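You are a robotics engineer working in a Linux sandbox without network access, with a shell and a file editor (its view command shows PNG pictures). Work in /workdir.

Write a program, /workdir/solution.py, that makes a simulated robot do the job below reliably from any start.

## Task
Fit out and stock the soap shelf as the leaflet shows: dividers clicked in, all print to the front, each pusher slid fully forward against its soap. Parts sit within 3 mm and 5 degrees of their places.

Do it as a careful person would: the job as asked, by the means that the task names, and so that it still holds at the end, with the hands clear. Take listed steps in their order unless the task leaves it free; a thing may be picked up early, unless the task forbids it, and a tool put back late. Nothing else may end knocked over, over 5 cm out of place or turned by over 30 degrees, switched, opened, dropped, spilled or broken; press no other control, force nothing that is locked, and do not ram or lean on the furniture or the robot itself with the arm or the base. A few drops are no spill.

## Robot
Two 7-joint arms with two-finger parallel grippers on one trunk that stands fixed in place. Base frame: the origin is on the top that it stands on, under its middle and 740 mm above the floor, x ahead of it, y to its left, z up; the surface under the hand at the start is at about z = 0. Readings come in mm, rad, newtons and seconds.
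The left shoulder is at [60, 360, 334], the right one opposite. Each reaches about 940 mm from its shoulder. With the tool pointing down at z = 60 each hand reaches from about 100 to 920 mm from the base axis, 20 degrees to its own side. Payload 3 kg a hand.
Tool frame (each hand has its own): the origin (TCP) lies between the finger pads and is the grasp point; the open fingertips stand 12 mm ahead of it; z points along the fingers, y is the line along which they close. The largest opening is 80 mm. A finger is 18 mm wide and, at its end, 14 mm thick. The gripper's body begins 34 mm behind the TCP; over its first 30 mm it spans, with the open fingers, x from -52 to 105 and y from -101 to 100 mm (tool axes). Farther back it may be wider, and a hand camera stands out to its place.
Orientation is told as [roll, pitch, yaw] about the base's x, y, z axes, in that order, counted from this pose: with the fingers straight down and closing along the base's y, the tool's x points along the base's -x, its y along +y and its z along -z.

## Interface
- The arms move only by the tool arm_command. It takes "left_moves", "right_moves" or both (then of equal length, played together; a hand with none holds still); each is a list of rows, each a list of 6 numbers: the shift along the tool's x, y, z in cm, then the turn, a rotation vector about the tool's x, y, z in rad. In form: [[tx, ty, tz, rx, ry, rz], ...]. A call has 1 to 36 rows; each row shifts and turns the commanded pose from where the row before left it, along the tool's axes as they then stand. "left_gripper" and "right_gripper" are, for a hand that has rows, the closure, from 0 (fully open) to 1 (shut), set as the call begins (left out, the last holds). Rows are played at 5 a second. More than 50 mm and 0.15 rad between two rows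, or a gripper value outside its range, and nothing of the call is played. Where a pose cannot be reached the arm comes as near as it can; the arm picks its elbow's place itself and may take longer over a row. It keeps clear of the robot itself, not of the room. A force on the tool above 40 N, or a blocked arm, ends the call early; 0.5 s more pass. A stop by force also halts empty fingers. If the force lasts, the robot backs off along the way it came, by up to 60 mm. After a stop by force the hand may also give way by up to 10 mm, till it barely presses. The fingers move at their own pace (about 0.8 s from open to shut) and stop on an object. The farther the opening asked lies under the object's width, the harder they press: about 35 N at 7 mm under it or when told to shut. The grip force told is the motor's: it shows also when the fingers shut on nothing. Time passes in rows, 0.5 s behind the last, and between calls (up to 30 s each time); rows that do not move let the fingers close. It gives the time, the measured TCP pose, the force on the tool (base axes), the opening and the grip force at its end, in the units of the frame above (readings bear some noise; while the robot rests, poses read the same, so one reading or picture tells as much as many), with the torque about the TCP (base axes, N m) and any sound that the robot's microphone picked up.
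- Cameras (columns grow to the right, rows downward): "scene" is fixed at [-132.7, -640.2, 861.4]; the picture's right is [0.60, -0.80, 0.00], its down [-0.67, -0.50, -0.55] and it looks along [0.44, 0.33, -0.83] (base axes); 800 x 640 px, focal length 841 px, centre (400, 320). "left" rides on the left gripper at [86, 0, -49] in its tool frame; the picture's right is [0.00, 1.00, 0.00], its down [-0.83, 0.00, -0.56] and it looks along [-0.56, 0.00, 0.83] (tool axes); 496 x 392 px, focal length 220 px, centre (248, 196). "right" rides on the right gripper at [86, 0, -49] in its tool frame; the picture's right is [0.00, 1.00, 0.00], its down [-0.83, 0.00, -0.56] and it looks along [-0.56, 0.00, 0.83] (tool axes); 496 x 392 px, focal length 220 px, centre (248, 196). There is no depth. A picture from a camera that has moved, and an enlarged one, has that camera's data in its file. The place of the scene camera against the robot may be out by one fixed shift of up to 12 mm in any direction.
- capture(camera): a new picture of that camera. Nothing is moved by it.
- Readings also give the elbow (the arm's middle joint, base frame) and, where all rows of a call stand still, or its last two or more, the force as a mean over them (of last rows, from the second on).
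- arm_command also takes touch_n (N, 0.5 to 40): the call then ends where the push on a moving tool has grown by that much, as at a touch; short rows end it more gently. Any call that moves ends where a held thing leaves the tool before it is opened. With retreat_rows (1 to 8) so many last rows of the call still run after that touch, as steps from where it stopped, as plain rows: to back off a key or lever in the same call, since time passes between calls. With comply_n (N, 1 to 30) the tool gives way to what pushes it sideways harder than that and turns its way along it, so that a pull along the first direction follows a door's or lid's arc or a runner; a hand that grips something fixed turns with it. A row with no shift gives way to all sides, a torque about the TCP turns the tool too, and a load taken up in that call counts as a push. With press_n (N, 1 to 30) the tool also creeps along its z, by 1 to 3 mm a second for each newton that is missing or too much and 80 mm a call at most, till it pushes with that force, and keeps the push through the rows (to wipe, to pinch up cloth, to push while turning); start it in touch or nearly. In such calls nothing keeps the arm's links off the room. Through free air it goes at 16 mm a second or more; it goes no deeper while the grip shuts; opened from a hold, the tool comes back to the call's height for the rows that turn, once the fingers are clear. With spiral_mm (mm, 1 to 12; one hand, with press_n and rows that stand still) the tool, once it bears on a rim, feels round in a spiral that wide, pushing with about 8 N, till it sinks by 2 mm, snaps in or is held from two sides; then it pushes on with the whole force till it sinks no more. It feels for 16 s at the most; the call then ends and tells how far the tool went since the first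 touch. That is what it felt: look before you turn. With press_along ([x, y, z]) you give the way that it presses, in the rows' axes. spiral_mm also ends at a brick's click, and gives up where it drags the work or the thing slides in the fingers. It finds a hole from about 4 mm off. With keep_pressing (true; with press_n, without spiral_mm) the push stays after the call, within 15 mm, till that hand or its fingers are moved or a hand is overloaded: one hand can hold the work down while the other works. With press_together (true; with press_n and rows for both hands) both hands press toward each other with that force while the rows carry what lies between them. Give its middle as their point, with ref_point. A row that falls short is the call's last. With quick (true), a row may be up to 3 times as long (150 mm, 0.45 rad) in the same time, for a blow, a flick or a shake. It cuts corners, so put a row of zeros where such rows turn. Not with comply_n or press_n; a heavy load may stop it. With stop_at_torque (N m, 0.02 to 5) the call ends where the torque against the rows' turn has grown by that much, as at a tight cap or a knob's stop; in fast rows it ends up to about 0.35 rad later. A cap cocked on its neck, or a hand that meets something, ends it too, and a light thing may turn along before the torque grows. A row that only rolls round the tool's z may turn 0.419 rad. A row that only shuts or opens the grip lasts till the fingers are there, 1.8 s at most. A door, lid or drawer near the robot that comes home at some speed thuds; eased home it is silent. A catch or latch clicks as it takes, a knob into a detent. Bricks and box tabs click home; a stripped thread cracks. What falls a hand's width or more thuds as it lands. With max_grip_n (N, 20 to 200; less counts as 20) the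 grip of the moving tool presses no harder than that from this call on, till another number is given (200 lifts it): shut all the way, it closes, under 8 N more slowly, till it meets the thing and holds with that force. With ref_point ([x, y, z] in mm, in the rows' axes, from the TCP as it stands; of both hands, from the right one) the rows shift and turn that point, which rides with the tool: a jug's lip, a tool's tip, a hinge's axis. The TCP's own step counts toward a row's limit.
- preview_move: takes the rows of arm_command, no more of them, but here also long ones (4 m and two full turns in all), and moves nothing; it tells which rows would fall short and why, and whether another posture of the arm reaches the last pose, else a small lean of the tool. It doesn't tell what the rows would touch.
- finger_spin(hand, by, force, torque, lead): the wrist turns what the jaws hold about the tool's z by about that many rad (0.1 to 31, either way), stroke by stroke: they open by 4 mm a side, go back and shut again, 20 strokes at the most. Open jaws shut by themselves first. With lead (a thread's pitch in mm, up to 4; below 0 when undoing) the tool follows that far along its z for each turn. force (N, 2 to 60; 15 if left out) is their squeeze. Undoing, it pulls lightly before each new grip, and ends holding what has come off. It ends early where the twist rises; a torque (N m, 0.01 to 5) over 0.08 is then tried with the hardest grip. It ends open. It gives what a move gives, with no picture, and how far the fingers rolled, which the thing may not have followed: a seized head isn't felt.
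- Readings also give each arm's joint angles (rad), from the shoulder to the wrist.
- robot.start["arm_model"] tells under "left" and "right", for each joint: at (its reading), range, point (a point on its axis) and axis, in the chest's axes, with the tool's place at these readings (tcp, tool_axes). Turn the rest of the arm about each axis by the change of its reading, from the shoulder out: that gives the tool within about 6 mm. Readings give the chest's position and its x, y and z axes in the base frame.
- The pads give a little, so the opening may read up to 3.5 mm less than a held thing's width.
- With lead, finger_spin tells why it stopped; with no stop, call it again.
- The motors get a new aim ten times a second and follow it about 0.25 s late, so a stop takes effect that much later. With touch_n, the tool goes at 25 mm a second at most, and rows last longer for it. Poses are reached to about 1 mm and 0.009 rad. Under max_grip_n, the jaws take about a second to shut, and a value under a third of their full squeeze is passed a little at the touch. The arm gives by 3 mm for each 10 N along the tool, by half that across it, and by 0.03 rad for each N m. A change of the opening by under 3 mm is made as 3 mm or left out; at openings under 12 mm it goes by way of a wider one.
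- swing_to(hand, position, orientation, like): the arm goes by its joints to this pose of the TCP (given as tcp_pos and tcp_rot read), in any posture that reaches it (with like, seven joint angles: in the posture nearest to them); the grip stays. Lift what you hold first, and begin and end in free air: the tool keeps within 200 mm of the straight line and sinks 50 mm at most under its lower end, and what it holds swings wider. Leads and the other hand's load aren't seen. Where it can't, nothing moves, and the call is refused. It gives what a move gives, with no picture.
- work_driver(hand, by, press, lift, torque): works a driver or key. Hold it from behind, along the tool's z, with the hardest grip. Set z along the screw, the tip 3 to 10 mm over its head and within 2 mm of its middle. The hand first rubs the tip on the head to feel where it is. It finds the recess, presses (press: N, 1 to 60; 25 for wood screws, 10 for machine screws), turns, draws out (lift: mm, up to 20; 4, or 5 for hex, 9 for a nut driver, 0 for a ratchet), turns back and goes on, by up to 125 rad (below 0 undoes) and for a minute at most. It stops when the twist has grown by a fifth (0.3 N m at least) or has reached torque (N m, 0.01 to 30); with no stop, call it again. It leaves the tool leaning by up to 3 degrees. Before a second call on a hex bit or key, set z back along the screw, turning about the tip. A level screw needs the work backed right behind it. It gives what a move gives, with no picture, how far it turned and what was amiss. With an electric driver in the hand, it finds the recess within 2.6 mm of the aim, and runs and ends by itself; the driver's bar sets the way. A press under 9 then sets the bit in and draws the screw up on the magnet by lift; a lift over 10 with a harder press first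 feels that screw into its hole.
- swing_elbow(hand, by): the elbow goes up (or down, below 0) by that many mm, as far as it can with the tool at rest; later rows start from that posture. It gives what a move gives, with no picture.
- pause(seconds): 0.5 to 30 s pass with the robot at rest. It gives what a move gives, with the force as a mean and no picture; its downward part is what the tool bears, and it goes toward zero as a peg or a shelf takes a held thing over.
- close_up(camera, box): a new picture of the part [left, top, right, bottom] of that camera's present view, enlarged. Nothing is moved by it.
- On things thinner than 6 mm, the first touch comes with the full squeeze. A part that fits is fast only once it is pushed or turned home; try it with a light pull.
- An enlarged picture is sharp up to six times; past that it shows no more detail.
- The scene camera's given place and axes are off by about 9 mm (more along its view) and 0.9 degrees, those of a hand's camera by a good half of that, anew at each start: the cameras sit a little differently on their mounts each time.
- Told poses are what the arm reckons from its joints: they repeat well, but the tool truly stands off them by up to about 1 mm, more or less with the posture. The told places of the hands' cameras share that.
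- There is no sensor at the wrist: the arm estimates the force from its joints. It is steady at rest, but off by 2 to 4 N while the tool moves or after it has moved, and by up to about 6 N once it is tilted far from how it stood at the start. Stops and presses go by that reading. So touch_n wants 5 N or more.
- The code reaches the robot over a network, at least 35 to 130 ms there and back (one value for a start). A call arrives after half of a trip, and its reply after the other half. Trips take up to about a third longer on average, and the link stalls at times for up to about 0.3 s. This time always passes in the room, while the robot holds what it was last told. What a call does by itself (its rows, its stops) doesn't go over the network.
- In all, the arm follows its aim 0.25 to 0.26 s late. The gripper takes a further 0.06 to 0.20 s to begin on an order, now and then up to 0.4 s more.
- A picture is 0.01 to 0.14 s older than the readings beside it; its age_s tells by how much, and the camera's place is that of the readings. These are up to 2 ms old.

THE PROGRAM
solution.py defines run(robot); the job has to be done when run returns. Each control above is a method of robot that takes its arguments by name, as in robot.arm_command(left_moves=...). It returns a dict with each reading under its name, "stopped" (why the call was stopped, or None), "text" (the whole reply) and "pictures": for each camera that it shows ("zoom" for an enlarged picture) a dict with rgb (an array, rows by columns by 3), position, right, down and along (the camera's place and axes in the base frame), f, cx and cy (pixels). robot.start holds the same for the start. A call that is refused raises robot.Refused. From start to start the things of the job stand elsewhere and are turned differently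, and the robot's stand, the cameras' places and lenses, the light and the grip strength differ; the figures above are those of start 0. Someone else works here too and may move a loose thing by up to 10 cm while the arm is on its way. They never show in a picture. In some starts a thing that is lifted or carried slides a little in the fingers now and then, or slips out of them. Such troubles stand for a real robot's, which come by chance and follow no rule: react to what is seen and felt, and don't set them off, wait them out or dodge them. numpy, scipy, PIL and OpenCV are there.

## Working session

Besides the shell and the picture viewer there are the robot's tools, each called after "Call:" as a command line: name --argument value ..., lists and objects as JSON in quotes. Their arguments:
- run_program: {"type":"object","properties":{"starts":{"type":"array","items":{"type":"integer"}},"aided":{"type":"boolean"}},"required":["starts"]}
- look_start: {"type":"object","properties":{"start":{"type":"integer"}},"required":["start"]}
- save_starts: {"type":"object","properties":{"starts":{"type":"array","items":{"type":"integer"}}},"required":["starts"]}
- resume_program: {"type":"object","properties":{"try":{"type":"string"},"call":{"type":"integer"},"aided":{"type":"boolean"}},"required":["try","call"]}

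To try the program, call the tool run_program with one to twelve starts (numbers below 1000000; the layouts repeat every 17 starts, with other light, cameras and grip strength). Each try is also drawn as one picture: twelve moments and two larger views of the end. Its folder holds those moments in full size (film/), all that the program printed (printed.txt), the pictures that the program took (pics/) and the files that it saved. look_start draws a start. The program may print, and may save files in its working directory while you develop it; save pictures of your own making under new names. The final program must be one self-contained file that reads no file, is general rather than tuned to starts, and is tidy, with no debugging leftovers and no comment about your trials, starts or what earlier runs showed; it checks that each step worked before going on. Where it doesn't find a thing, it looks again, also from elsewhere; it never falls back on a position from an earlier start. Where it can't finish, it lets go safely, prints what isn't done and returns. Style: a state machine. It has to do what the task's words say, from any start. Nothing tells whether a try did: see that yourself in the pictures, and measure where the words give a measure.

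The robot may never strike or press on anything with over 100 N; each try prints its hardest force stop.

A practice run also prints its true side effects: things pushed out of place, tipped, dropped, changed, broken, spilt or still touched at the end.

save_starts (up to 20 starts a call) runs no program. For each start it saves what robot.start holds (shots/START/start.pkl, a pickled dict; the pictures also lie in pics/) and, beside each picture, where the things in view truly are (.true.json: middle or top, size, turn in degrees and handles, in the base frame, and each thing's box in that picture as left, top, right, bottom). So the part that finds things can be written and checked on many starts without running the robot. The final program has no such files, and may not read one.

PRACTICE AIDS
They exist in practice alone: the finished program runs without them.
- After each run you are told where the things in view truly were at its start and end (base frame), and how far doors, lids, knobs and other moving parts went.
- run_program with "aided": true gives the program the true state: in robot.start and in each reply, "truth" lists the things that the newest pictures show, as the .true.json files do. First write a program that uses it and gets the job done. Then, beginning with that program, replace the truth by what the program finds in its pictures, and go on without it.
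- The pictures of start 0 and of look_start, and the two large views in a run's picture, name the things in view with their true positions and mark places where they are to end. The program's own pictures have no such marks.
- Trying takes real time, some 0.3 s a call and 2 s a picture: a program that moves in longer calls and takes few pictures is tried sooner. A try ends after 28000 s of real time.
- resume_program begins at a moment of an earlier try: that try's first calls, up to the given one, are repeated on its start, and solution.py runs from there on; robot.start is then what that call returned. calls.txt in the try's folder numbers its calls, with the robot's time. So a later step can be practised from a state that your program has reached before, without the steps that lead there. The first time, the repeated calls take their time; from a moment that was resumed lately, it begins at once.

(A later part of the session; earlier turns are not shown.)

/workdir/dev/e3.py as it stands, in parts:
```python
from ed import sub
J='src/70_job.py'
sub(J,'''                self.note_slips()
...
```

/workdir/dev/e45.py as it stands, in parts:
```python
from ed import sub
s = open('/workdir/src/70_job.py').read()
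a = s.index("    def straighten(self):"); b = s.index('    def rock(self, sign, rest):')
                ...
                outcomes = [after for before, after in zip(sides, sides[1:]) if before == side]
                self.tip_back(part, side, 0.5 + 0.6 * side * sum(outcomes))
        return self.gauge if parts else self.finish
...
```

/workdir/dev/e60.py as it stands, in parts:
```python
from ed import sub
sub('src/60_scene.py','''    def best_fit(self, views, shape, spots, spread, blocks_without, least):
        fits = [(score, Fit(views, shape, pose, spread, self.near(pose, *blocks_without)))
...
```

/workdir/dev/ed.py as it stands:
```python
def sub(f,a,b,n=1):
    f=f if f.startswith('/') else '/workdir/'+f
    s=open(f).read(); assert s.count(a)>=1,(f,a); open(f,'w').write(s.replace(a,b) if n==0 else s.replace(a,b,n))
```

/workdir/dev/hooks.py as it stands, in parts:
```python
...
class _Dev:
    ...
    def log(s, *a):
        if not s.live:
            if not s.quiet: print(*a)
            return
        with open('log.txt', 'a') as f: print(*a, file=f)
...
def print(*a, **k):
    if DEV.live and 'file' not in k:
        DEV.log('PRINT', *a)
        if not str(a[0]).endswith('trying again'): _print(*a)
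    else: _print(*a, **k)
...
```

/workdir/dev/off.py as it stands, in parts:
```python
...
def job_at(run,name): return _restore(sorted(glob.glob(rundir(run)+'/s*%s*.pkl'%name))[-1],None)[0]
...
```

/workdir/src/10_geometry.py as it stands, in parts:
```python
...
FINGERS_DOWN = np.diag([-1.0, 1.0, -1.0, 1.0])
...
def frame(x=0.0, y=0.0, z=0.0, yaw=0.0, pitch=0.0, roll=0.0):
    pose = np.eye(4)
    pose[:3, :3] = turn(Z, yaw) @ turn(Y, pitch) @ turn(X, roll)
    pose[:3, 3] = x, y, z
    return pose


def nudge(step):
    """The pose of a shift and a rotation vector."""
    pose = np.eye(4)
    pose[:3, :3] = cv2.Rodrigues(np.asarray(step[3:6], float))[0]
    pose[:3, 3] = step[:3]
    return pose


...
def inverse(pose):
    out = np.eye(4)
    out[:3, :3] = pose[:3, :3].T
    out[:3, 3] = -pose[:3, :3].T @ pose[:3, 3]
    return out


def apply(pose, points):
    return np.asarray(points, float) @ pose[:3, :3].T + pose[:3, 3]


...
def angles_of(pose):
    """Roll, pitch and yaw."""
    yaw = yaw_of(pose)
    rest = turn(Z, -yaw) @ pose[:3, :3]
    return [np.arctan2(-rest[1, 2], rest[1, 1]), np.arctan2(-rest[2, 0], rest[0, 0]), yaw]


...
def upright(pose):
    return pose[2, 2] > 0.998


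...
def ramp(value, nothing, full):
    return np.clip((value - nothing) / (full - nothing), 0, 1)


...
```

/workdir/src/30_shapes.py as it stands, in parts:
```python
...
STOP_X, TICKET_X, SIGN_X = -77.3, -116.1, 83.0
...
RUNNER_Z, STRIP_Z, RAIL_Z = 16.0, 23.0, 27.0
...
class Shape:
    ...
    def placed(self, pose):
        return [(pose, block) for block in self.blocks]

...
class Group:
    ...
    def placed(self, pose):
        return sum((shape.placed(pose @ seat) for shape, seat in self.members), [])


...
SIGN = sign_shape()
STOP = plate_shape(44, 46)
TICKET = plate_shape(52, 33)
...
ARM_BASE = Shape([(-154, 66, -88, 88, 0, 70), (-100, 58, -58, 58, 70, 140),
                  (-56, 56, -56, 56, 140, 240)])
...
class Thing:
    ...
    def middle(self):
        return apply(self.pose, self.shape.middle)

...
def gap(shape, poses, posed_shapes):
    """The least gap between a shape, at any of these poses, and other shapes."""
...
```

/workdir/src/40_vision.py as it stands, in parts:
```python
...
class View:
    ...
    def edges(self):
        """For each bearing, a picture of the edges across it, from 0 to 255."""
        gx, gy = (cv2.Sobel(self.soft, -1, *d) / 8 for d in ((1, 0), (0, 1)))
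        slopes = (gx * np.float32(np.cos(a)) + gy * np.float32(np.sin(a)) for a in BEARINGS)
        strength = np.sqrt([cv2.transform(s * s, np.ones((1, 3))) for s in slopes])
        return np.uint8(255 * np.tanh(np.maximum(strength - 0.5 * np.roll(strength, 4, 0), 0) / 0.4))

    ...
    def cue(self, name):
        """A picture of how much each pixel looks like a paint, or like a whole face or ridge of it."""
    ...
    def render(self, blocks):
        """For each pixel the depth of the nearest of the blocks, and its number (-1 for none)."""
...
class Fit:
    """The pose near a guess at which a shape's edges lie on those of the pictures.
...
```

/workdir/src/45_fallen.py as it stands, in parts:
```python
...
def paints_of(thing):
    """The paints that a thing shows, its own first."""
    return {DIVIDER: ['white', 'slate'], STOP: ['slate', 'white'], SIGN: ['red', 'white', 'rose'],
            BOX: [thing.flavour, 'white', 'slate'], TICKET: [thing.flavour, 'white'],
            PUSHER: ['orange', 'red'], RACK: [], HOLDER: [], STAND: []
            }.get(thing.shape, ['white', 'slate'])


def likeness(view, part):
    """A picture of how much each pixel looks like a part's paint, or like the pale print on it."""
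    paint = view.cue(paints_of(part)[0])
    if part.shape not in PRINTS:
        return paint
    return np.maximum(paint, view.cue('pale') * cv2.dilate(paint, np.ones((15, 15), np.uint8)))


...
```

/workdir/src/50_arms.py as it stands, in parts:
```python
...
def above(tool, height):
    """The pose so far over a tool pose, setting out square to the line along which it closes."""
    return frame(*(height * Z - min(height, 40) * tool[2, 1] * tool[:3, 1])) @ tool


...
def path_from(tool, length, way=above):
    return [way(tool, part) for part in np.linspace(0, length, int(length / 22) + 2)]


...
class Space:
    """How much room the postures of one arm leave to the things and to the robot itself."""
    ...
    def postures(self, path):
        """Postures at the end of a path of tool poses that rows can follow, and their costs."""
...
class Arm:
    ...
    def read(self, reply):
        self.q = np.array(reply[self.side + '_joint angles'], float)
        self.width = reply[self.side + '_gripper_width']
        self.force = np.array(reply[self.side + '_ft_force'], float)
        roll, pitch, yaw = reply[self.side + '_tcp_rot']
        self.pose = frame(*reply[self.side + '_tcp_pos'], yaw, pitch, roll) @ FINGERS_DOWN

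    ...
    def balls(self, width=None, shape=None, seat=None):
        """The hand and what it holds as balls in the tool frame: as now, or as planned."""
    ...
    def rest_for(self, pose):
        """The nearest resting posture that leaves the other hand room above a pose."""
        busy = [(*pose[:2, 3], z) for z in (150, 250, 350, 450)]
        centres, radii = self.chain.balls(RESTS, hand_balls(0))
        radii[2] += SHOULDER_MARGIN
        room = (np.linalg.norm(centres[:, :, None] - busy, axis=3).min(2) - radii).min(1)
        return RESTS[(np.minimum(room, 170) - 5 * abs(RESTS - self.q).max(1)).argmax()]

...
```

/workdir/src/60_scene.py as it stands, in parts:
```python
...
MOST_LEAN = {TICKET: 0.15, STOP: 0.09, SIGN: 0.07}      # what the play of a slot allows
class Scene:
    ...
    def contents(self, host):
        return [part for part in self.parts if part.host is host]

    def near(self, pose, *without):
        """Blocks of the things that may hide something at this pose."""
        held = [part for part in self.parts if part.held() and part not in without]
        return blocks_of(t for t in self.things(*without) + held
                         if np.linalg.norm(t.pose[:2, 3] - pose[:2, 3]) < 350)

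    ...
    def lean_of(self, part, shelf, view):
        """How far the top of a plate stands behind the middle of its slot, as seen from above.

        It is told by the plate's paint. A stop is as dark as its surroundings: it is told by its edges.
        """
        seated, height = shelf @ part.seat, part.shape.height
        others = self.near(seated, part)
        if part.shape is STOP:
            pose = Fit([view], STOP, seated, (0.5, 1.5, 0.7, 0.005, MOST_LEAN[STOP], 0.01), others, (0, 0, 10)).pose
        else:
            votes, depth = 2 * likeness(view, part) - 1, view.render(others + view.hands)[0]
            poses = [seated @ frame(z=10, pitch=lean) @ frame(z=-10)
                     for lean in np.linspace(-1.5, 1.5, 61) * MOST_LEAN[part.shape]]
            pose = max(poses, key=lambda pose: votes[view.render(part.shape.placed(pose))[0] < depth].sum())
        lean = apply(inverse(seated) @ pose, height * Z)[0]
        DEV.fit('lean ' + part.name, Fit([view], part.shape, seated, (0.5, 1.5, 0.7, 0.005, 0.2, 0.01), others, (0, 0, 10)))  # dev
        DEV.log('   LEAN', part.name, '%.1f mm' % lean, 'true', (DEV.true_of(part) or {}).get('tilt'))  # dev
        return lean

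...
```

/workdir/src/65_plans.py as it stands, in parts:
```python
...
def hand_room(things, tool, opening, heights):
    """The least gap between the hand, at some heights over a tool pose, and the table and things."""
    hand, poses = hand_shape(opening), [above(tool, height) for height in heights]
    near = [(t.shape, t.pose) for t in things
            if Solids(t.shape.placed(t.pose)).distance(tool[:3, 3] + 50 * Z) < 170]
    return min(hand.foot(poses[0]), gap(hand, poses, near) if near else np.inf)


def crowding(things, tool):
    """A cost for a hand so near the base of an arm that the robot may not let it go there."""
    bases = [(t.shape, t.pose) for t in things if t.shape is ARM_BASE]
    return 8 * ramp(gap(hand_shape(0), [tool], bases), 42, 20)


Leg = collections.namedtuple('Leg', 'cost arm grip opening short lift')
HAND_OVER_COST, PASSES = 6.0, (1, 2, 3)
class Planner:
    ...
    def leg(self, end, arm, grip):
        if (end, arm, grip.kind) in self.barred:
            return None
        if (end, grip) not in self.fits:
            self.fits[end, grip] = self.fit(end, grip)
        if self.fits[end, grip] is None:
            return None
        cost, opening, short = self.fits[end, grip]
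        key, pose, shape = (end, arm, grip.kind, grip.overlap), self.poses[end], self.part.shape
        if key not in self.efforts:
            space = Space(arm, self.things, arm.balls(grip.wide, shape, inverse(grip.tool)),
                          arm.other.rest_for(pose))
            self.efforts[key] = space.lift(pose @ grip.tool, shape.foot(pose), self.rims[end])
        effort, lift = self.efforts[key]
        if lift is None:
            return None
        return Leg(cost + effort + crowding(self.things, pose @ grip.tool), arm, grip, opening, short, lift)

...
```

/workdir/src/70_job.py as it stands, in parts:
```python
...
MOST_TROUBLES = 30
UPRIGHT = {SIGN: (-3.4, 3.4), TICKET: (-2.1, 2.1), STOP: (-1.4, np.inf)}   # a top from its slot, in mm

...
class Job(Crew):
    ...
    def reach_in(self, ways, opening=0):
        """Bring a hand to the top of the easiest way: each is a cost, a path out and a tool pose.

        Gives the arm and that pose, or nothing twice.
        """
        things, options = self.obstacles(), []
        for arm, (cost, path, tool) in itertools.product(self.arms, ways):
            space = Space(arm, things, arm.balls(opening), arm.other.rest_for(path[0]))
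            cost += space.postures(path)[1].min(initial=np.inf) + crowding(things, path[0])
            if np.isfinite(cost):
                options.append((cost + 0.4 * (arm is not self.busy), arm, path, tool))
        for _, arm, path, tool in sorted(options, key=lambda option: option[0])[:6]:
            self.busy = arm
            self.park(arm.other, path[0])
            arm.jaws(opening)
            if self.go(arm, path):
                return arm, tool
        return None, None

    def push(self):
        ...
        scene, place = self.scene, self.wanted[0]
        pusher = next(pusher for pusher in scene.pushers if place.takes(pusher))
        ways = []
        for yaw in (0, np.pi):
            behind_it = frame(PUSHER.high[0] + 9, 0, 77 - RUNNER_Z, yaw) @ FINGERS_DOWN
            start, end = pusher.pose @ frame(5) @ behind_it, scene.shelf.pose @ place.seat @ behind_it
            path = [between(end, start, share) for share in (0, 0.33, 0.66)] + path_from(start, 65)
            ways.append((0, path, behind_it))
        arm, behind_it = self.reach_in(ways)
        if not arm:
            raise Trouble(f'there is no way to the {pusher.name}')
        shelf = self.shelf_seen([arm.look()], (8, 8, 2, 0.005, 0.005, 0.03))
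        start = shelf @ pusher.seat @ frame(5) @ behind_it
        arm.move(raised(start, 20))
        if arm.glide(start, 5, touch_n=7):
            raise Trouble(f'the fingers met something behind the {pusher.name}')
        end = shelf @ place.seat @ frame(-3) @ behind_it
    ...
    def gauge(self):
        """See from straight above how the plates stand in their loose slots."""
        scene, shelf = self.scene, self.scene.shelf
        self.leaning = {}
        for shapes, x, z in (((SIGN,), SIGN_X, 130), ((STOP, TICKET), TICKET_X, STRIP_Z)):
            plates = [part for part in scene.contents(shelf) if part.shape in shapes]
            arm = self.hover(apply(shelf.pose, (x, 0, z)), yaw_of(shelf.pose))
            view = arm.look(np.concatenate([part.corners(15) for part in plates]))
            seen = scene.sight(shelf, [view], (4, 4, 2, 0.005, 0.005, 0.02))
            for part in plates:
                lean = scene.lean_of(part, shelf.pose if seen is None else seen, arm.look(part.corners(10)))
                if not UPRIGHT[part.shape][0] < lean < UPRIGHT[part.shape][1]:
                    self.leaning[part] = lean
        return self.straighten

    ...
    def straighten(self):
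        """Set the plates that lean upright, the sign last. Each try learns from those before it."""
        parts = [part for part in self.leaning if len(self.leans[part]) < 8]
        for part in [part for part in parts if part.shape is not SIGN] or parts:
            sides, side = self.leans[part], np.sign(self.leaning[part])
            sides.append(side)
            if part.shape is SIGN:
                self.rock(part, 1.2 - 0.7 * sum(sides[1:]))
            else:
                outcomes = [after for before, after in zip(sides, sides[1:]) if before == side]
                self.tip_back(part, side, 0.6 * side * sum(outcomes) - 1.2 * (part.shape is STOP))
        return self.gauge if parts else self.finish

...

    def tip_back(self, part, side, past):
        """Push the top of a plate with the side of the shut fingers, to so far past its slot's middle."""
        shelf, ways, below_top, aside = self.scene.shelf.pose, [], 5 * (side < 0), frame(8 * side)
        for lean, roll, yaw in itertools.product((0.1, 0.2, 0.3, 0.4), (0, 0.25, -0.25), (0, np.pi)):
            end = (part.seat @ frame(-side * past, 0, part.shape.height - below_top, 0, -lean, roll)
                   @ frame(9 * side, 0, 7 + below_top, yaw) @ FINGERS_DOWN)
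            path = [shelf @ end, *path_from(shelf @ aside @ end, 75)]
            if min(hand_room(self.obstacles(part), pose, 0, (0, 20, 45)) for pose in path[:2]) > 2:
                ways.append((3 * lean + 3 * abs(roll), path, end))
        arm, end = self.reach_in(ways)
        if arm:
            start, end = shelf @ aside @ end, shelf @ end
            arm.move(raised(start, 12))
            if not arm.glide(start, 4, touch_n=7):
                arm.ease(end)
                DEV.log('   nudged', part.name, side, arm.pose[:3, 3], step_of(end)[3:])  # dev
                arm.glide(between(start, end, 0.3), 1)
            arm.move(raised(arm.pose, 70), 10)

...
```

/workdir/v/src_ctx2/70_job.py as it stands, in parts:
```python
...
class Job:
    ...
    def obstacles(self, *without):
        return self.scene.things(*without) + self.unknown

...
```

```bash
cd /workdir && cat src/30_shapes.py && cat src/45_fallen.py
```

```text
# ------------------------------------------------------------------------ the things of the job

FLAVOURS = ('rose', 'lemon', 'ocean')
LANE_Y = {'rose': 66.0, 'lemon': 0.0, 'ocean': -66.0}
DIVIDER_Y = (99.0, 33.0, -33.0, -99.0)
STOP_X, TICKET_X, SIGN_X = -77.3, -116.1, 83.0
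LANE_FRONT = -72.0                 # where the first box of a lane stands against the rail
PUSHER_HOME = 50.3                 # the face of a pusher that is drawn back
STORED_Z, SEAT_Z = 4.0, 12.0       # the foot of a part in its holder, and in the shelf
RUNNER_Z, STRIP_Z, RAIL_Z = 16.0, 23.0, 27.0
WALL_X = 740.0


def outline(x0, x1, y0, y1, z):
    corners = [(x0, y0, z), (x1, y0, z), (x1, y1, z), (x0, y1, z)]
    return list(zip(corners, corners[1:] + corners[:1]))


def opening(x, y, length, width, z):
    return outline(x - length / 2, x + length / 2, y - width / 2, y + width / 2, z)


def block_edges(x0, x1, y0, y1, z0, z1):
    posts = [((x, y, z0), (x, y, z1)) for x in (x0, x1) for y in (y0, y1)]
    return outline(x0, x1, y0, y1, z0) + outline(x0, x1, y0, y1, z1) + posts


def along_edges(edges, spacing):
    points, ways = [], []
    for a, b in np.array(edges, float):
        count = max(2, int(np.linalg.norm(b - a) / spacing))
        points.append(a + (b - a) * np.linspace(0, 1, count + 2)[1:-1, None])
        ways.append(np.tile(unit(b - a), (count, 1)))
    return np.concatenate(points), np.concatenate(ways)


class Shape:
    """Blocks that fill a thing, and points along the edges by which it is recognised."""

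    def __init__(self, blocks, edges=None, spacing=2.0):
        self.blocks = blocks
        self.low = np.min(blocks, 0)[0::2].astype(float)
        self.high = np.max(blocks, 0)[1::2].astype(float)
        self.bounds = np.column_stack([self.low, self.high]).ravel()
        self.height, self.middle = self.high[2], (self.low + self.high) / 2
        self.corners = np.array(list(itertools.product(*self.bounds.reshape(3, 2))))
        every_edge = sum((block_edges(*block) for block in blocks), [])
        self.hull = along_edges(every_edge, 6.0)[0]
        self.points, self.ways = along_edges(edges or every_edge, spacing)

    def placed(self, pose):
        return [(pose, block) for block in self.blocks]

    def skin(self):
        """Points spread over the faces, and the outward normals scaled by the area of each."""
        pitch, points, normals = np.sqrt(np.sort(self.high - self.low)[1:].prod()) / 8, [], []
        for block, axis, side in itertools.product(self.blocks, range(3), (0, 1)):
            limits = np.reshape(block, (3, 2))
            counts = np.ceil(np.diff(limits)[:, 0] / pitch).astype(int)
            counts[axis] = 1
            axes = [np.linspace(*limits[k], 2 * counts[k] + 1)[1::2] for k in range(3)]
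            axes[axis] = [limits[axis, side]]
            area = np.delete(np.diff(limits)[:, 0] / counts, axis).prod()
            points += itertools.product(*axes)
            normals += [np.eye(3)[axis] * area * (2 * side - 1)] * counts.prod()
        return np.float32(points), np.float32(normals)

    def foot(self, pose):
        """The height of the lowest point."""
        return apply(pose, self.hull)[:, 2].min()

    def levelled(self, pose):
        """The pose with a nearly level face made level, and on the table if it is nearly there."""
        up = max((*pose[:3, :3].T, *-pose[:3, :3].T), key=lambda axis: axis[2])
        if up[2] > 0.998:
            middle = apply(pose, self.middle)
            pose = frame(*middle) @ nudge(np.r_[0, 0, 0, np.cross(up, Z)]) @ frame(*-middle) @ pose
        foot = self.foot(pose)
        return raised(pose, -foot) if foot < 2 else pose

    def flips(self, *axes):
        """The half turns about these axes through the middle, after no turn at all."""
        return [np.eye(4)] + [frame(*self.middle) @ nudge(np.r_[0, 0, 0, np.pi * axis])
                              @ frame(*-self.middle) for axis in axes]

    def balls(self):
        """Small balls (x, y, z, radius) that stand in for the thing while it is carried."""
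        axes = [np.linspace(lo + 3, hi - 3, int((hi - lo) / 45) + 2) if hi - lo > 14 else [0.0]
                for lo, hi in zip(self.low, self.high)]
        grid = np.array(list(itertools.product(*axes)))
        grid = grid[Solids(self.placed(np.eye(4))).distance(grid) < 1]
        return np.c_[grid, np.full(len(grid), 4.0)]


class Group:
    """Things that sit in the same holder, to be recognised like one shape."""

    def __init__(self, things):
        self.members = [(thing.shape, thing.seat) for thing in things]
        self.points = np.concatenate([apply(seat, s.points) for s, seat in self.members])
        self.ways = np.concatenate([s.ways @ seat[:3, :3].T for s, seat in self.members])

    def placed(self, pose):
        return sum((shape.placed(pose @ seat) for shape, seat in self.members), [])


def shelf_shape():
    blocks = [(-94, -72, -112, 112, 0, RAIL_Z), (72, 94, -112, 112, 0, RAIL_Z),
              (-125, -108, -112, 112, 0, STRIP_Z), (-125, 94, -114, 114, 0, SEAT_Z)]
    blocks += [(-72, 72, y + side - 3, y + side + 3, 0, RUNNER_Z)
               for y in LANE_Y.values() for side in (-20, 20)]
    edges = sum((outline(*b[:4], b[5]) for b in blocks[:3]), [])
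    edges += opening(SIGN_X, 0, 4.45, 45.2, RAIL_Z)
    for x, y in itertools.product((-83, 83), DIVIDER_Y):
        edges += opening(x, y, 14.8, 12.7, RAIL_Z)
    for y in LANE_Y.values():
        edges += opening(STOP_X, y, 4.3, 45.1, RAIL_Z) + opening(TICKET_X, y, 4.0, 53.5, STRIP_Z)
    return Shape(blocks, edges, 2.5)


def divider_shape():
    pegs = [(x - 7, x + 7, -6, 6, 0, 19) for x in (-83, 83)]
    edges = outline(-82, 82, -1.5, 1.5, 52)[0::2] + sum((block_edges(*p) for p in pegs), [])
    edges += [((x, y, 19), (x, y, 44)) for x in (-90, 90) for y in (-1.5, 1.5)]
    return Shape([(-90, 90, -1.5, 1.5, 15, 52), (-72, 72, -1.5, 1.5, 2, 16)] + pegs, edges, 1.5)


def plate_shape(width, height):
    """A plate with softened edges. Seen edge-on, only its corners tell where it is: they count most."""
    side, ends = width / 2 - 0.3, (0.3, height - 0.3)
    rims = [edge for edge in block_edges(-1.5, 1.5, -side, side, *ends) if edge[0][0] == edge[1][0]]
    corners = [((-0.8, y, z), (0.8, y, z)) for y in (-side, side) for z in ends]
    return Shape([(-1.5, 1.5, -width / 2, width / 2, 0, height)], rims + 5 * corners, 1.0)


def sign_shape():
    stem, bar = (-1.5, 1.5, -22, 22, 0, 103), (-1.5, 1.5, -100, 100, 103, 155)
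    return Shape([stem, bar])


SHELF = shelf_shape()
DIVIDER = divider_shape()
SIGN = sign_shape()
STOP = plate_shape(44, 46)
TICKET = plate_shape(52, 33)
BOX = Shape([(-16, 16, -29, 29, 0, 88)], block_edges(-15.75, 15.75, -28.75, 28.75, 0.25, 87.75))
PUSHER = Shape([(0, 3.7, -19.8, 19.8, 0, 69.5), (3.7, 19, -5.8, 5.8, 0, 61.5)])
HOLDER = Shape([(-115, 115, -36, 36, 0, 16)])
RACK = Shape([(-95, -72, -70, 70, 0, 12), (72, 95, -70, 70, 0, 12), (-72, 72, -70, 70, 0, STORED_Z)])
STAND = Shape([(-30, 30, -50, 50, 0, 30)])
LEAFLET = Shape([(0, 4, -210, 210, 0, 297)], spacing=6.0)
LEAFLET_SEAT = frame(z=8, pitch=np.radians(30))
POST = Shape([(-46, 46, -46, 46, 0, 85), (-120, 78, -29, 29, 85, 105)])
BOOM = Shape([(-20, 20, -20, 20, 0, 1100)], spacing=500)
TABLE = frame(), (-300, 800, -900, 900, -50, 0)
ARM_BASE = Shape([(-154, 66, -88, 88, 0, 70), (-100, 58, -58, 58, 70, 140),
                  (-56, 56, -56, 56, 140, 240)])


@functools.lru_cache(maxsize=200)
def hand_shape(width, camera=True):
    blocks = [(-21, 21, -101, 101, -58, -34), (-32, 32, -101, 101, -100, -58),
              (-52, -28, -17, 17, -86, -44)]
    if camera:
        blocks += [(75, 111, -24, 24, -88, -47.5), (30, 76, -14, 14, -88, -62)]
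    for side in (1, -1):
        blocks.append((-9, 9, *sorted(side * (width / 2 + np.array([0, 14]))), -12, 12))
        blocks.append((-12, 12, *sorted(side * (width / 2 + np.array([3, 26]))), -34, -12))
    return Shape(blocks, spacing=50.0)


def hand_balls(width):
    balls = [(0, y, -66, 32) for y in (-72, -36, 0, 36, 72)]
    balls += [(91, 0, -67, 31), (52, 0, -75, 22), (-36, 0, -66, 24)]
    for side in (1, -1):
        balls += [(0, side * (width / 2 + 7), 1, 13), (0, side * (width / 2 + 14), -22, 16),
                  (0, side * 60, -130, 30)]
    return np.array(balls, float)


class Thing:
    """Something with a shape. It sits on the table, or in a host: a holder, the shelf or a hand."""

    def __init__(self, name, shape, seat, host=None, flavour=None):
        self.name, self.shape, self.flavour = name, shape, flavour
        self.seat, self.host = seat, host
        self.flips = shape.flips()     # the turns by which its pose may still be mistaken
        self.last_seen = []            # where it was before it went missing

    @property
    def pose(self):
        return self.seat if self.host is None else self.host.pose @ self.seat

    def held(self):
        return self.host is not None and not isinstance(self.host, Thing)

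    def stands(self):
        """Whether its place is known and it is not in a hand."""
        return self.seat is not None and not self.held() and (self.host is None or self.host.stands())

    def put(self, pose, host):
        self.seat, self.host = pose if host is None else inverse(host.pose) @ pose, host

    def middle(self):
        return apply(self.pose, self.shape.middle)

    def corners(self, margin):
        """The corners of a box that is so much larger than the thing."""
        corners = self.shape.corners
        return apply(self.pose, corners + margin * np.sign(corners - self.shape.middle))


def unseen(x0, x1, y0, y1, height):
    """A part of the table that the arms keep out of, up to some height."""
    return Thing('unseen', Shape([(x0, x1, y0, y1, 0, height)], spacing=500), frame())


def blocks_of(things):
    return sum((thing.shape.placed(thing.pose) for thing in things), [])


def gap(shape, poses, posed_shapes):
    """The least gap between a shape, at any of these poses, and other shapes."""
    solids = Solids(sum((other.placed(pose) for other, pose in posed_shapes), []))
    edges = np.concatenate([apply(pose, other.hull) for other, pose in posed_shapes])
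    own, least = Solids(shape.placed(np.eye(4))), np.inf
    for pose in poses:
        local = apply(inverse(pose), edges)
        local = local[((local > shape.low - 15) & (local < shape.high + 15)).all(1)]
        least = min(least, solids.distance(apply(pose, shape.hull)).min(),
                    own.distance(local).min(initial=np.inf))
    return least


AGAINST = -1.2                     # the vote of a pixel that does not look like the part


def paints_of(thing):
    """The paints that a thing shows, its own first."""
    return {DIVIDER: ['white', 'slate'], STOP: ['slate', 'white'], SIGN: ['red', 'white', 'rose'],
            BOX: [thing.flavour, 'white', 'slate'], TICKET: [thing.flavour, 'white'],
            PUSHER: ['orange', 'red'], RACK: [], HOLDER: [], STAND: []
            }.get(thing.shape, ['white', 'slate'])


def likeness(view, part):
    """A picture of how much each pixel looks like a part's paint, or like the pale print on it."""
    paint = view.cue(paints_of(part)[0])
    if part.shape not in PRINTS:
        return paint
    return np.maximum(paint, view.cue('pale') * cv2.dilate(paint, np.ones((15, 15), np.uint8)))


class Hunt:
    """The search for a part in any pose, by the patches of its paint that nothing else explains."""

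    def __init__(self, views, part, things):
        self.views, self.shape = views, part.shape
        self.blocks = blocks_of(things)
        self.maps = [self.votes(view, part, things) for view in views]

    def votes(self, view, part, things):
        """Pictures of the known things' depth, and of what speaks for (+1) or against the part."""
        paint, owners = paints_of(part)[0], [t for t in things for _ in t.shape.blocks]
        depth, number = view.render(self.blocks + view.hands)
        hands = len(view.hands)
        alike = [paint in paints_of(t) for t in owners] + [True] * hands + [False]
        printed = [t.shape in (LEAFLET, ARM_BASE) or (t.shape, t.flavour) == (BOX, paint) for t in owners]
        printed = np.array(printed + [False] * (hands + 1))
        surface = np.array([k + 1 if t.shape is SHELF else 0 for k, t in enumerate(owners)]
                           + [0] * (hands + 1))
        patches = view.patches()
        counts = np.zeros((patches.max() + 1, len(surface)))
        np.add.at(counts, (patches, surface[number]), np.array(alike)[number])
        explained = counts.max(1) > 0.75 * np.bincount(patches.ravel())
        nearest = ndimage.distance_transform_edt(patches == 0, return_indices=True)[1]
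        news = np.float32(~explained[patches[tuple(nearest)]] & ~printed[number])
        own = view.cue(paint)
        if part.shape in (BOX, TICKET, SIGN):
            print_on_it = cv2.dilate(own * news, np.ones((15, 15), np.uint8)) * view.cue('white')
            own = np.maximum(view.cue('whole ' + paint), print_on_it)
        return cv2.erode(depth, np.ones((3, 3), np.uint8)), own * (1 - AGAINST * news) + AGAINST

    def lookup(self, k, local, votes):
        """The votes at points in a camera's frame, and whether the points are in sight."""
        view, z = self.views[k], np.maximum(local[..., 2], 1)
        u, v = ((local[..., j] * np.float32(view.f) / z + np.float32(view.centre[j] + 0.5)) for j in (0, 1))
        inside = (u > 0) & (u < view.size[0]) & (v > 0) & (v < view.size[1])
        pixel = np.int32(v * inside) * view.size[0] + np.int32(u * inside)
        return votes.ravel()[pixel], inside & (z < self.maps[k][0].ravel()[pixel] + 3)

    def blurred(self, width, around):
        """The pictures of the votes, smoothed over so many mm at that point."""
        return [cv2.GaussianBlur(votes, (0, 0), np.clip(
                    width * view.f / np.linalg.norm(around - view.pose[:3, 3]), 0.5, 12))
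                for view, (_, votes) in zip(self.views, self.maps)]

    def seeds(self, around, reach, count):
        """The points in space that most of the views speak for."""
        grid = np.mgrid[-reach:reach:7, -reach:reach:7, 2:120:9].reshape(3, -1).T + around * (1, 1, 0)
        total, seen = np.zeros((2, len(grid)))
        for k, votes in enumerate(self.blurred(5, around)):
            vote, sight = self.lookup(k, np.float32(apply(inverse(self.views[k].pose), grid)), votes)
            total, seen = total + vote * sight, seen + sight
        worth, found = (total + AGAINST) / (seen + 1), []
        for _ in range(count):
            best = grid[worth.argmax()]
            found.append(best)
            worth[np.linalg.norm(grid - best, axis=1) < 28] = -9
        return np.array(found)

    def worth(self, rots, middles, blurred, solids):
        """How much the votes speak for each pose, less for hiding, sinking in or floating."""
        points, normals = self.shape.skin
        points, total, shown = points - np.float32(self.shape.middle), 0, 0
        normals = normals / (len(blurred) * abs(normals).sum(0).max() / 2)
        for k, votes in enumerate(blurred):
            seat = np.float32(inverse(self.views[k].pose))
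            turned, shifts = (seat[:3, :3] @ rots).swapaxes(1, 2), np.float32(apply(seat, middles))
            area = np.maximum(-times(turned, unit(shifts)) @ normals.T, 0)
            vote, sight = self.lookup(k, points @ turned + shifts[:, None], votes)
            total, shown = total + (area * vote * sight).sum(1), shown + (area * sight).sum(1)
        outer = np.r_[points[::6], np.float32(self.shape.corners - self.shape.middle) * 0.9]
        outer = outer @ rots.swapaxes(1, 2) + middles[:, None]
        gap = np.minimum(solids.distance(outer), outer[..., 2])
        return (total - 0.3 * ramp(shown, 0.1, 0)
                - 0.03 * np.clip(-gap, 0, 3).mean(1) - 0.01 * np.maximum(gap.min(1) - 5, 0))

    def roam(self, seed, solids):
        """Poses that start in all attitudes at a seed and improve by ever smaller random steps."""
        random, size = np.random.default_rng(0), np.linalg.norm(self.shape.high - self.shape.low)
        square = Rotation.create_group('O').as_matrix()[random.integers(24, size=1600)]
        rots = np.float32(np.r_[turn(Z, random.uniform(0, 7, 1600)) @ square,
                                Rotation.from_quat(random.normal(size=(800, 4))).as_matrix()])
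        middles = np.float32(seed + random.normal(0, size / 8, (2400, 3)) * (1, 1, 0.3))
        for scale in (1, 0.8, 0.6, 0.45, 0.3, 0.2, 0.15, 0.1, 0.05, 0.03):
            keep, brood = int(3 + 40 * scale), int(min(30 / scale, 100))
            blurred = self.blurred(4 * scale, seed)
            best = np.argsort(-self.worth(rots, middles, blurred, solids))[:keep]
            noise = random.normal(0, scale, (keep * brood, 6)) * (random.random((keep * brood, 6)) < 0.5)
            noise[::brood] = 0
            turns = np.float32(Rotation.from_rotvec(noise[:, 3:] * 0.35).as_matrix())
            rots = turns @ rots[best].repeat(brood, 0)
            middles = middles[best].repeat(brood, 0) + np.float32(noise[:, :3] * size / 7)
            worth = self.worth(rots, middles, blurred, solids).reshape(keep, brood)
            best = worth.argmax(1) + brood * np.arange(keep)
            rots, middles = rots[best], middles[best]
        poses = np.tile(np.eye(4), (len(rots), 1, 1))
        poses[:, :3, :3], poses[:, :3, 3] = orthonormal(np.float64(rots)), middles
        return list(poses @ frame(*-self.shape.middle))

    def run(self, around, reach, guesses):
        """The likeliest pose near a point or at one of the guesses, or None if none is likely."""
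        shape, seeds = self.shape, self.seeds(around, reach, 4)
        spots = np.array([*seeds, *(pose[:3, 3] for pose in guesses)])
        near = Solids(self.blocks).gaps(spots).min(0) < np.linalg.norm(shape.high - shape.low)
        solids = Solids([TABLE] + list(itertools.compress(self.blocks, near)))
        poses = [pose for seed in seeds for pose in self.roam(seed, solids)[:2]]
        if shape is STOP:
            poses += [pose @ frame(y=23, z=23, roll=np.pi / 2) for pose in poses[::2]]
        fits = [Fit(self.views, shape, pose, (5, 5, 5, 0.12, 0.12, 0.12), self.blocks, shape.middle)
                for pose in poses + guesses]
        poses = np.float32([fit.pose @ frame(*shape.middle) for fit in fits])
        worth = self.worth(poses[:, :3, :3], poses[:, :3, 3], self.blurred(0.3, seeds[0]), solids)
        support = np.array([fit.support for fit in fits])
        best = (worth + support * ramp(worth, 0, 0.05)).argmax()
        DEV.log('   hunt', [(round(float(s), 2), round(float(f), 2)) for s, f in zip(worth, support)])  # dev
        DEV.fit('hunt', fits[best])  # dev
        return fits[best].pose if worth[best] > 0.02 and support[best] > 0.65 - worth[best] / 5 else None
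```

```bash
cd /workdir && cat dev/off.py && cat dev/ed.py && cat dev/res.sh && cat dev/brief.sh && grep -n "def likeness" -A14 src/40_vision.py && grep -n "def paints_of" -A8 src/*.py
```

```text
import pickle,time,json,glob,os,sys
for _f in sorted(glob.glob('/workdir/src/*.py'))+['/workdir/dev/hooks.py']: exec(compile(open(_f).read(),_f,'exec'))
from PIL import Image, ImageDraw
from mont import mont
LAY=json.load(open('/workdir/v/layouts.json'))
def unpack(d):
    c=Camera.__new__(Camera); c.mount=d['mount']; c.table=d['table']; c.drawn=frame(86.0, 0.0, -49.0, pitch=-0.5975) @ frame(yaw=np.pi / 2)
    v=View.__new__(View); v.camera=c; v.rgb=d['rgb']; v.hands=d['hands']; v.tool=d['tool']; v.f=d['f']; v.centre=d['centre']; v.size=np.array(v.rgb.shape[1::-1]); v.cache={}
    return v
class Saved:
    def __init__(s,d): s.points,s.ways,s.own=d['points'],d['ways'],d['own']
    def placed(s,p): return [(p@a,b) for a,b in s.own]
def rundir(r):
    if os.path.isdir('/workdir/runs/'+r): return '/workdir/runs/'+r
    return sorted(glob.glob('/workdir/runs/%s*'%r))[-1] if not os.path.isdir(r) else r
def load(run,name):
    f=sorted(glob.glob(rundir(run)+'/'+(('f%03d_'%name) if isinstance(name,int) else name)+'*.pkl'))[0]
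    d=pickle.load(open(f,'rb')); d['views']=[unpack(v) for v in d['views']]; d['file']=f
    if 'points' in d: d['saved']=Saved(d)
    return d
def gray(a,s=1): return Image.fromarray(np.uint8(np.clip(a*255*s,0,255))).convert('RGB')
def draw(v,items,up=2,blocks=(),label='',every=1):
    a=v.rgb.astype(float); a=255*np.clip(a/np.percentile(a,99.5),0,1)**0.7
    im=Image.fromarray(a.astype(np.uint8)).resize((a.shape[1]*up,a.shape[0]*up),Image.BICUBIC); d=ImageDraw.Draw(im)
    B=list(blocks)+[x for s,p in items for x in s.placed(p)]
    for k,(s,p) in enumerate(items):
        px,ok=v.sees(apply(p,s.points[::every]),B)
        for u in (px[ok]+.5)*up-.5: d.rectangle([u[0]-.6,u[1]-.6,u[0]+.6,u[1]+.6],fill=[(255,0,0),(0,255,255),(255,0,255)][k%3])
    d.text((4,4),label,fill=(255,255,0))
    return im
import __main__
class Refused(Exception): pass
__main__.Refused=Refused
def job_at(run,name): return _restore(sorted(glob.glob(rundir(run)+'/s*%s*.pkl'%name))[-1],None)[0]
def views_of(run,job,lo=1,hi=9999):
    out=[]
    for f in sorted(glob.glob(rundir(run)+'/pics/*_zoom.json')):
        n=int(os.path.basename(f).split('_')[0])
        if not lo<=n<=hi: continue
        p=json.load(open(f)); p['rgb']=np.array(Image.open(f[:-4]+'png').convert('RGB'))
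        cam=job.arms[0 if p['position'][1]>0 else 1].camera
        v=View(p,cam,np.zeros(3),[]); v.tool[:3,3]=np.array(p['position'])-v.tool[:3,:3]@cam.drawn[:3,3]
        v.hands=hand_shape(80,camera=False).placed(v.tool); v.n=n; out.append(v)
    return out
def sheet(ims,W=4,size=(400,316),path='/workdir/v/a.png'):
    im=Image.new('RGB',(W*size[0],((len(ims)+W-1)//W)*size[1]))
    for k,a in enumerate(ims): im.paste(a.resize(size),(k%W*size[0],k//W*size[1]))
    im.save(path)
def sub(f,a,b,n=1):
    f=f if f.startswith('/') else '/workdir/'+f
    s=open(f).read(); assert s.count(a)>=1,(f,a); open(f,'w').write(s.replace(a,b) if n==0 else s.replace(a,b,n))
#!/bin/bash
# res.sh RUN STATE [nth from end] : prints snapshot and call number
d=/workdir/runs/$1; n=${3:-1}
line=$(grep -n "^== $2 " $d/log.txt | tail -$n | head -1); ln=${line%%:*}; c=$(echo "$line" | sed 's/.*call \([0-9]*\).*/\1/')
r=$(head -$ln $d/log.txt | grep -c '^refused')
printf "%s/s%04d_%s.pkl call %d\n" $d $c $2 $((c-r))
#!/bin/bash
# brief.sh RUNPREFIX
for d in /workdir/runs/$1*; do echo "## $(basename $d) $(grep '^==' $d/log.txt | tail -1 | cut -c3-) refused $(grep -c '^refused' $d/log.txt) handovers $(grep -c '^== hand_over' $d/log.txt)"
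grep -E "TROUBLE|STUCK|SLID|VERDICT|PRINT Not|^== show" $d/log.txt | cut -c1-${2:-260} | uniq -c | sed 's/^ *1 /  /' | head -${3:-14}; done
```

```bash
cd /workdir/dev && cat > /tmp/e1.py <<'EOF'
from ed import sub
sub('src/60_scene.py','''        """How far the top of a plate stands behind the middle of its slot, as seen from above.

        It is told by the plate's paint. A stop is as dark as its surroundings: it is told by its edges.
        """
        seated, height = shelf @ part.seat, part.shape.height
        others = self.near(seated, part)
        if part.shape is STOP:
            pose = Fit([view], STOP, seated, (0.5, 1.5, 0.7, 0.005, MOST_LEAN[STOP], 0.01), others, (0, 0, 10)).pose
        else:
            votes, depth = 2 * likeness(view, part) - 1, view.render(others + view.hands)[0]
            poses = [seated @ frame(z=10, pitch=lean) @ frame(z=-10)
                     for lean in np.linspace(-1.5, 1.5, 61) * MOST_LEAN[part.shape]]
            pose = max(poses, key=lambda pose: votes[view.render(part.shape.placed(pose))[0] < depth].sum())
        lean = apply(inverse(seated) @ pose, height * Z)[0]
''','''        """How far the top of a plate stands behind the middle of its slot, by its paint from above."""
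        seated = shelf @ part.seat
        others = self.near(seated, part)
        votes, depth = 2 * view.cue(paints_of(part)[0]) - 1, view.render(others + view.hands)[0]
        poses = [seated @ frame(z=10, pitch=lean) @ frame(z=-10)
                 for lean in np.linspace(-1.5, 1.5, 61) * MOST_LEAN[part.shape]]
        pose = max(poses, key=lambda pose: votes[view.render(part.shape.placed(pose))[0] < depth].sum())
        lean = apply(inverse(seated) @ pose, part.shape.height * Z)[0]
''')
sub('src/70_job.py','''UPRIGHT = {SIGN: (-3.4, 3.4), TICKET: (-2.1, 2.1), STOP: (-1.4, np.inf)}   # a top from its slot, in mm''',
'''UPRIGHT = {SIGN: 3.4, TICKET: 2.1}     # how far a top may stand from the middle of its slot''')
sub('src/70_job.py','''        """See from straight above how the plates stand in their loose slots."""
        scene, shelf = self.scene, self.scene.shelf
        self.leaning = {}
        for shapes, x, z in (((SIGN,), SIGN_X, 130), ((STOP, TICKET), TICKET_X, STRIP_Z)):
            plates = [part for part in scene.contents(shelf) if part.shape in shapes]
''','''        """See from straight above how the sign and the tickets stand in their loose slots."""
        scene, shelf = self.scene, self.scene.shelf
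        self.leaning = {}
        for shape, x, z in ((SIGN, SIGN_X, 130), (TICKET, TICKET_X, STRIP_Z)):
            plates = [part for part in scene.contents(shelf) if part.shape is shape]
''')
sub('src/70_job.py','''                if not UPRIGHT[part.shape][0] < lean < UPRIGHT[part.shape][1]:''','''                if abs(lean) > UPRIGHT[shape]:''')
sub('src/70_job.py','''0.6 * side * sum(outcomes) - 1.2 * (part.shape is STOP))''','''0.6 * side * sum(outcomes))''')
sub('src/65_plans.py','''def crowding(things, tool):
    """A cost for a hand so near the base of an arm that the robot may not let it go there."""
    bases = [(t.shape, t.pose) for t in things if t.shape is ARM_BASE]
    return 8 * ramp(gap(hand_shape(0), [tool], bases), 42, 20)
''','''def crowding(tool):
    """A cost for a hand so near the base of an arm that the robot may not let it go there."""
    x, y, z = apply(tool, HAND_GUARD[:, :3]).T
    from_base = np.linalg.norm([x - 65.4, abs(y) - 352.6, np.maximum(z - 125, 0)], axis=0) - 90
    return 10 * ramp((from_base - HAND_GUARD[:, 3]).min(), 6, -6)
''')
sub('src/65_plans.py','crowding(self.things, pose @ grip.tool)','crowding(pose @ grip.tool)')
sub('src/70_job.py','crowding(things, path[0])','crowding(path[0])')
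sub('src/30_shapes.py','''

@functools.lru_cache(maxsize=200)
def hand_shape''','''HAND_GUARD = np.array([(0, 78, -57, 34), (0, -78, -57, 34), (92, 0, -69, 26),     # the balls that the robot
                       (2, 0, -62, 64), (0, 58, -114, 46), (0, -58, -114, 46)])   # keeps off its own body


@functools.lru_cache(maxsize=200)
def hand_shape''')
EOF
python3 /tmp/e1.py; grep -n "upright(" ../src/*.py; grep -n "crowding" ../src/*.py *.py | cut -c1-120; ls ../runs | tail -30 | tr '\n' ' '; grep -a -n "tip_back\|nudged\|LEAN" ../runs/043_start106/log.txt | tail -12 | cut -c1-150
```

```text
../src/10_geometry.py:78:def upright(pose):
../src/65_plans.py:122:def crowding(things, tool):
../src/65_plans.py:177:        return Leg(cost + effort + crowding(self.things, pose @ grip.tool), arm, grip, opening, s
../src/70_job.py:383:            cost += space.postures(path)[1].min(initial=np.inf) + crowding(things, path[0])
e40.py:40:            cost += space.postures(path)[1].min(initial=np.inf) + crowding(things, path[0])
t41.py:12:        print(arm.side,leg.grip.label,'%.1f'%c,'leg %.1f'%leg.cost,'short',leg.short,'lift',round(leg.lift),'c
040_start42 040_start44 040_start45 040_start47 040_start48 040_start49 041_start52 041_start53 041_start54 041_start56 041_start64 041_start65 042_start64 042_start66 042_start67 042_start68 042_start69 042_start70 042_start72 042_start74 043_start100 043_start101 043_start102 043_start103 043_start104 043_start105 043_start106 043_start107 044_start106 045_start106 1896:   LEAN front stop 0.3 mm true 0
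1898:   LEAN front stop 0.8 mm true 0
1900:   LEAN ocean ticket 3.6 mm true 8
1902:   LEAN rose ticket 0.2 mm true 0
1904:   LEAN lemon ticket 1.4 mm true 2
1918:   LEAN sign 0.5 mm true 0
1923:   LEAN front stop 0.4 mm true 0
1925:   LEAN front stop 0.4 mm true 0
1927:   LEAN front stop 0.9 mm true 0
1929:   LEAN ocean ticket 3.8 mm true 8
1931:   LEAN rose ticket 0.2 mm true 0
1933:   LEAN lemon ticket 1.6 mm true 2Traceback (most recent call last):
  File "/tmp/e1.py", line 1, in <module>
    from ed import sub
ModuleNotFoundError: No module named 'ed'
```

```bash
cd /workdir/dev && PYTHONPATH=/workdir/dev python3 /tmp/e1.py; python3 - <<'EOF'
from ed import sub
sub('src/10_geometry.py','''def upright(pose):
    return pose[2, 2] > 0.998


''','')
EOF
grep -n "crowding" ../src/*.py | cut -c1-120; ls ../runs/043_start106/*.pkl | grep -a "/s" | tail -12 | xargs -n1 basename | tr '\n' ' '; sed -n 1,200p hooks.py | grep -n "def \|opts" | cut -c1-160
```

```text
../src/65_plans.py:122:def crowding(tool):
../src/65_plans.py:178:        return Leg(cost + effort + crowding(pose @ grip.tool), arm, grip, opening, short, lift)
../src/70_job.py:383:            cost += space.postures(path)[1].min(initial=np.inf) + crowding(path[0])
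s2202_gauge.pkl s2214_straighten.pkl s2225_gauge.pkl s2237_straighten.pkl s2248_gauge.pkl s2260_straighten.pkl s2272_gauge.pkl s2284_finish.pkl s2284_straighten.pkl s2286_report.pkl scene.pkl start.pkl 7:    n = 0; t = 0.0; truth = None; live = False; calls = 0; opts = {}; quiet = False
8:    def start(s, robot):
12:    def log(s, *a):
17:    def reply(s, arm, r):
21:    def glide(s, arm, target, stopped, options):
24:    def swing(s, arm, q, pose, stopped):
27:    def refused(s, arm, space, why, q):
30:    def verdict(s, job):
49:    def state(s, job, state):
53:    def found(s, thing, pose):
56:    def pack(s, v):
58:    def fit(s, name, fit, save=True):
65:    def true_of(s, part):
69:    def held(s, part):
74:    def offset(s, job): return np.eye(4)
75:    def look(s, name, job, arm, part, pose):
76:        if s.opts.get('looks'):
78:    def views(s, name, views):
80:    def scene(s, job):
86:    def __init__(s, robot): s._r = robot; s.start = robot.start; s.Refused = robot.Refused
87:    def __getattr__(s, name):
89:        def call(*a, **k):
96:def _named():
98:def _snapshot(job, state):
101:        def persistent_id(s, o):
106:def _restore(path, robot):
108:        def persistent_load(s, k): return robot if k == 'ROBOT' else None if k == 'NONE' else globals()[k]
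111:def run(robot):
113:    if 'resume' in DEV.opts:
114:        job, name = _restore(DEV.opts['resume'], robot)
115:        for k, v in DEV.opts.get('set', {}).items(): setattr(job, k, v)
116:        if 'script' in DEV.opts: return DEV.opts['script'](job)
117:        job.run(getattr(job, DEV.opts.get('state', name)))
120:        if 'script' in DEV.opts:
123:            return DEV.opts['script'](job)
128:def print(*a, **k):
134:def _swing_drop(self, q, pose):
135:    o = DEV.opts.get('drop'); part = self.load
```

```bash
cd /workdir/dev && python3 - <<'EOF'
from ed import sub
s=open('/workdir/src/70_job.py').read()
a=s.index('    def tip_back(self'); b=s.index('        arm, end = self.reach_in(ways)\n        if arm:\n            start, end = shelf @ aside')
new='''    def tip_back(self, ticket, side, past):
        """Push the top of a ticket with the side of the shut fingers, to so far past its slot's middle."""
        shelf, things, aside = self.scene.shelf.pose, self.obstacles(ticket), frame(8 * side)
        ways = ((cost, [shelf @ end, *path_from(shelf @ aside @ end, 75)], end) for cost, end in
                sorted(nudges(ticket.seat @ frame(-side * past), side),
                       key=lambda nudge: nudge[0] + crowding(shelf @ nudge[1])))
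        ways = (way for way in ways if min(hand_room(things, pose, 0, (0, 20, 45)) for pose in way[1][:2]) > 2)
'''
s=s[:a]+new+s[b:].replace('self.reach_in(ways)','self.reach_in(list(itertools.islice(ways, 30)))',1).replace("DEV.log('   nudged', part.name","DEV.log('   nudged', ticket.name",1)
open('/workdir/src/70_job.py','w').write(s)
sub('src/65_plans.py','''Leg = collections''','''def nudges(seat, side):
    """Costs and tool poses at which the shut fingers touch the top of a ticket from one side."""
    below_top = 5 * (side < 0)
    for lean, roll, swerve, aside, yaw in itertools.product(
            (0.1, 0.2, 0.3, 0.4), (0, 0.25, -0.25, 0.45, -0.45), (0, 0.3, -0.3, 0.6, -0.6), (0, 14, -14), (0, np.pi)):
        touch = seat @ frame(0, aside, TICKET.height - below_top, 0, -lean, roll) @ frame(yaw=swerve)
        yield (3 * (lean + abs(roll) + abs(swerve)) + abs(aside) / 14,
               touch @ frame(9 * side, -14 * side * np.sign(swerve), 7 + below_top, yaw) @ FINGERS_DOWN)


Leg = collections''')
EOF
cat > t80.py <<'EOF'
from off import *
job=job_at('043_start106','2214_straighten')
print(job.leaning)
self=job
for ticket in [p for p in job.scene.parts if p.shape is TICKET]:
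  for side in (1,-1):
    t=time.time()
    past=0
    shelf, things, aside = self.scene.shelf.pose, self.obstacles(ticket), frame(8 * side)
    ways = ((cost, [shelf @ end, *path_from(shelf @ aside @ end, 75)], end) for cost, end in
                sorted(nudges(ticket.seat @ frame(-side * past), side),
                       key=lambda nudge: nudge[0] + crowding(shelf @ nudge[1])))
    ways = (way for way in ways if min(hand_room(things, pose, 0, (0, 20, 45)) for pose in way[1][:2]) > 2)
    ways=list(itertools.islice(ways,30))
    things, options = self.obstacles(), []
    for arm, (cost, path, tool) in itertools.product(self.arms, ways):
        space = Space(arm, things, arm.balls(0), arm.other.rest_for(path[0]))
        c2= space.postures(path)[1].min(initial=np.inf)
        if np.isfinite(c2): options.append((cost+c2+crowding(path[0]),round(cost,1),round(c2,1),round(crowding(path[0]),1),arm.side,np.round(angles_of(inverse(shelf)@path[0]@FINGERS_DOWN),2)))
    options.sort(key=lambda o:o[0])
    print(ticket.name,side,len(ways),len(options),'%.1fs'%(time.time()-t))
    for o in options[:3]: print('   ',o[1:])
EOF
python3 t80.py 2>&1 | cut -c1-200
```

```text
{<off.Thing object at 0x7fc548b54ae0>: np.float64(6.595223823229751), <off.Thing object at 0x7fc548b44650>: np.float64(3.7778036127810823)}
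ocean ticket 1 30 4 3.8s
    (3.6, np.float64(2.1), np.float64(2.6), 'left', array([ 0.33,  0.21, -2.84]))
    (0.3, np.float64(2.8), np.float64(10.0), 'left', array([-0.  ,  0.1 ,  3.14]))
    (1.7, np.float64(2.4), np.float64(10.0), 'left', array([0.25, 0.3 , 3.14]))
ocean ticket -1 25 22 4.7s
    (3.6, np.float64(0.1), np.float64(0.5), 'left', array([-0.46,  0.03,  0.27]))
    (3.8, np.float64(0.5), np.float64(0.9), 'left', array([-0.49, -0.06,  0.27]))
    (4.2, np.float64(0.4), np.float64(2.5), 'left', array([-0.51, -0.16,  0.27]))
rose ticket 1 30 56 1.9s
    (0.3, np.float64(0.8), np.float64(0.0), 'left', array([-0.  ,  0.1 ,  3.14]))
    (0.6, np.float64(0.7), np.float64(0.0), 'left', array([-0.  ,  0.2 ,  3.14]))
    (0.9, np.float64(0.6), np.float64(0.0), 'left', array([-0.  ,  0.3 ,  3.14]))
rose ticket -1 30 53 1.2s
    (0.3, np.float64(0.1), np.float64(0.0), 'left', array([ 0. , -0.1,  0. ]))
    (0.6, np.float64(0.1), np.float64(0.0), 'left', array([-0.  ,  0.2 ,  3.14]))
    (0.6, np.float64(0.1), np.float64(0.0), 'left', array([-0. , -0.2,  0. ]))
lemon ticket 1 30 39 3.4s
    (0.3, np.float64(0.7), np.float64(0.0), 'left', array([-0.  ,  0.1 ,  3.14]))
    (0.6, np.float64(0.9), np.float64(0.0), 'left', array([-0.  ,  0.2 ,  3.14]))
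    (1.6, np.float64(0.7), np.float64(0.0), 'left', array([-0.  ,  0.2 ,  3.14]))
lemon ticket -1 30 37 1.2s
    (1.0, np.float64(0.0), np.float64(0.0), 'left', array([-0.25, -0.1 ,  0.  ]))
    (1.4, np.float64(0.1), np.float64(0.0), 'left', array([-0.25, -0.2 ,  0.  ]))
    (1.3, np.float64(0.7), np.float64(0.0), 'left', array([ 0. , -0.1,  0. ]))
```

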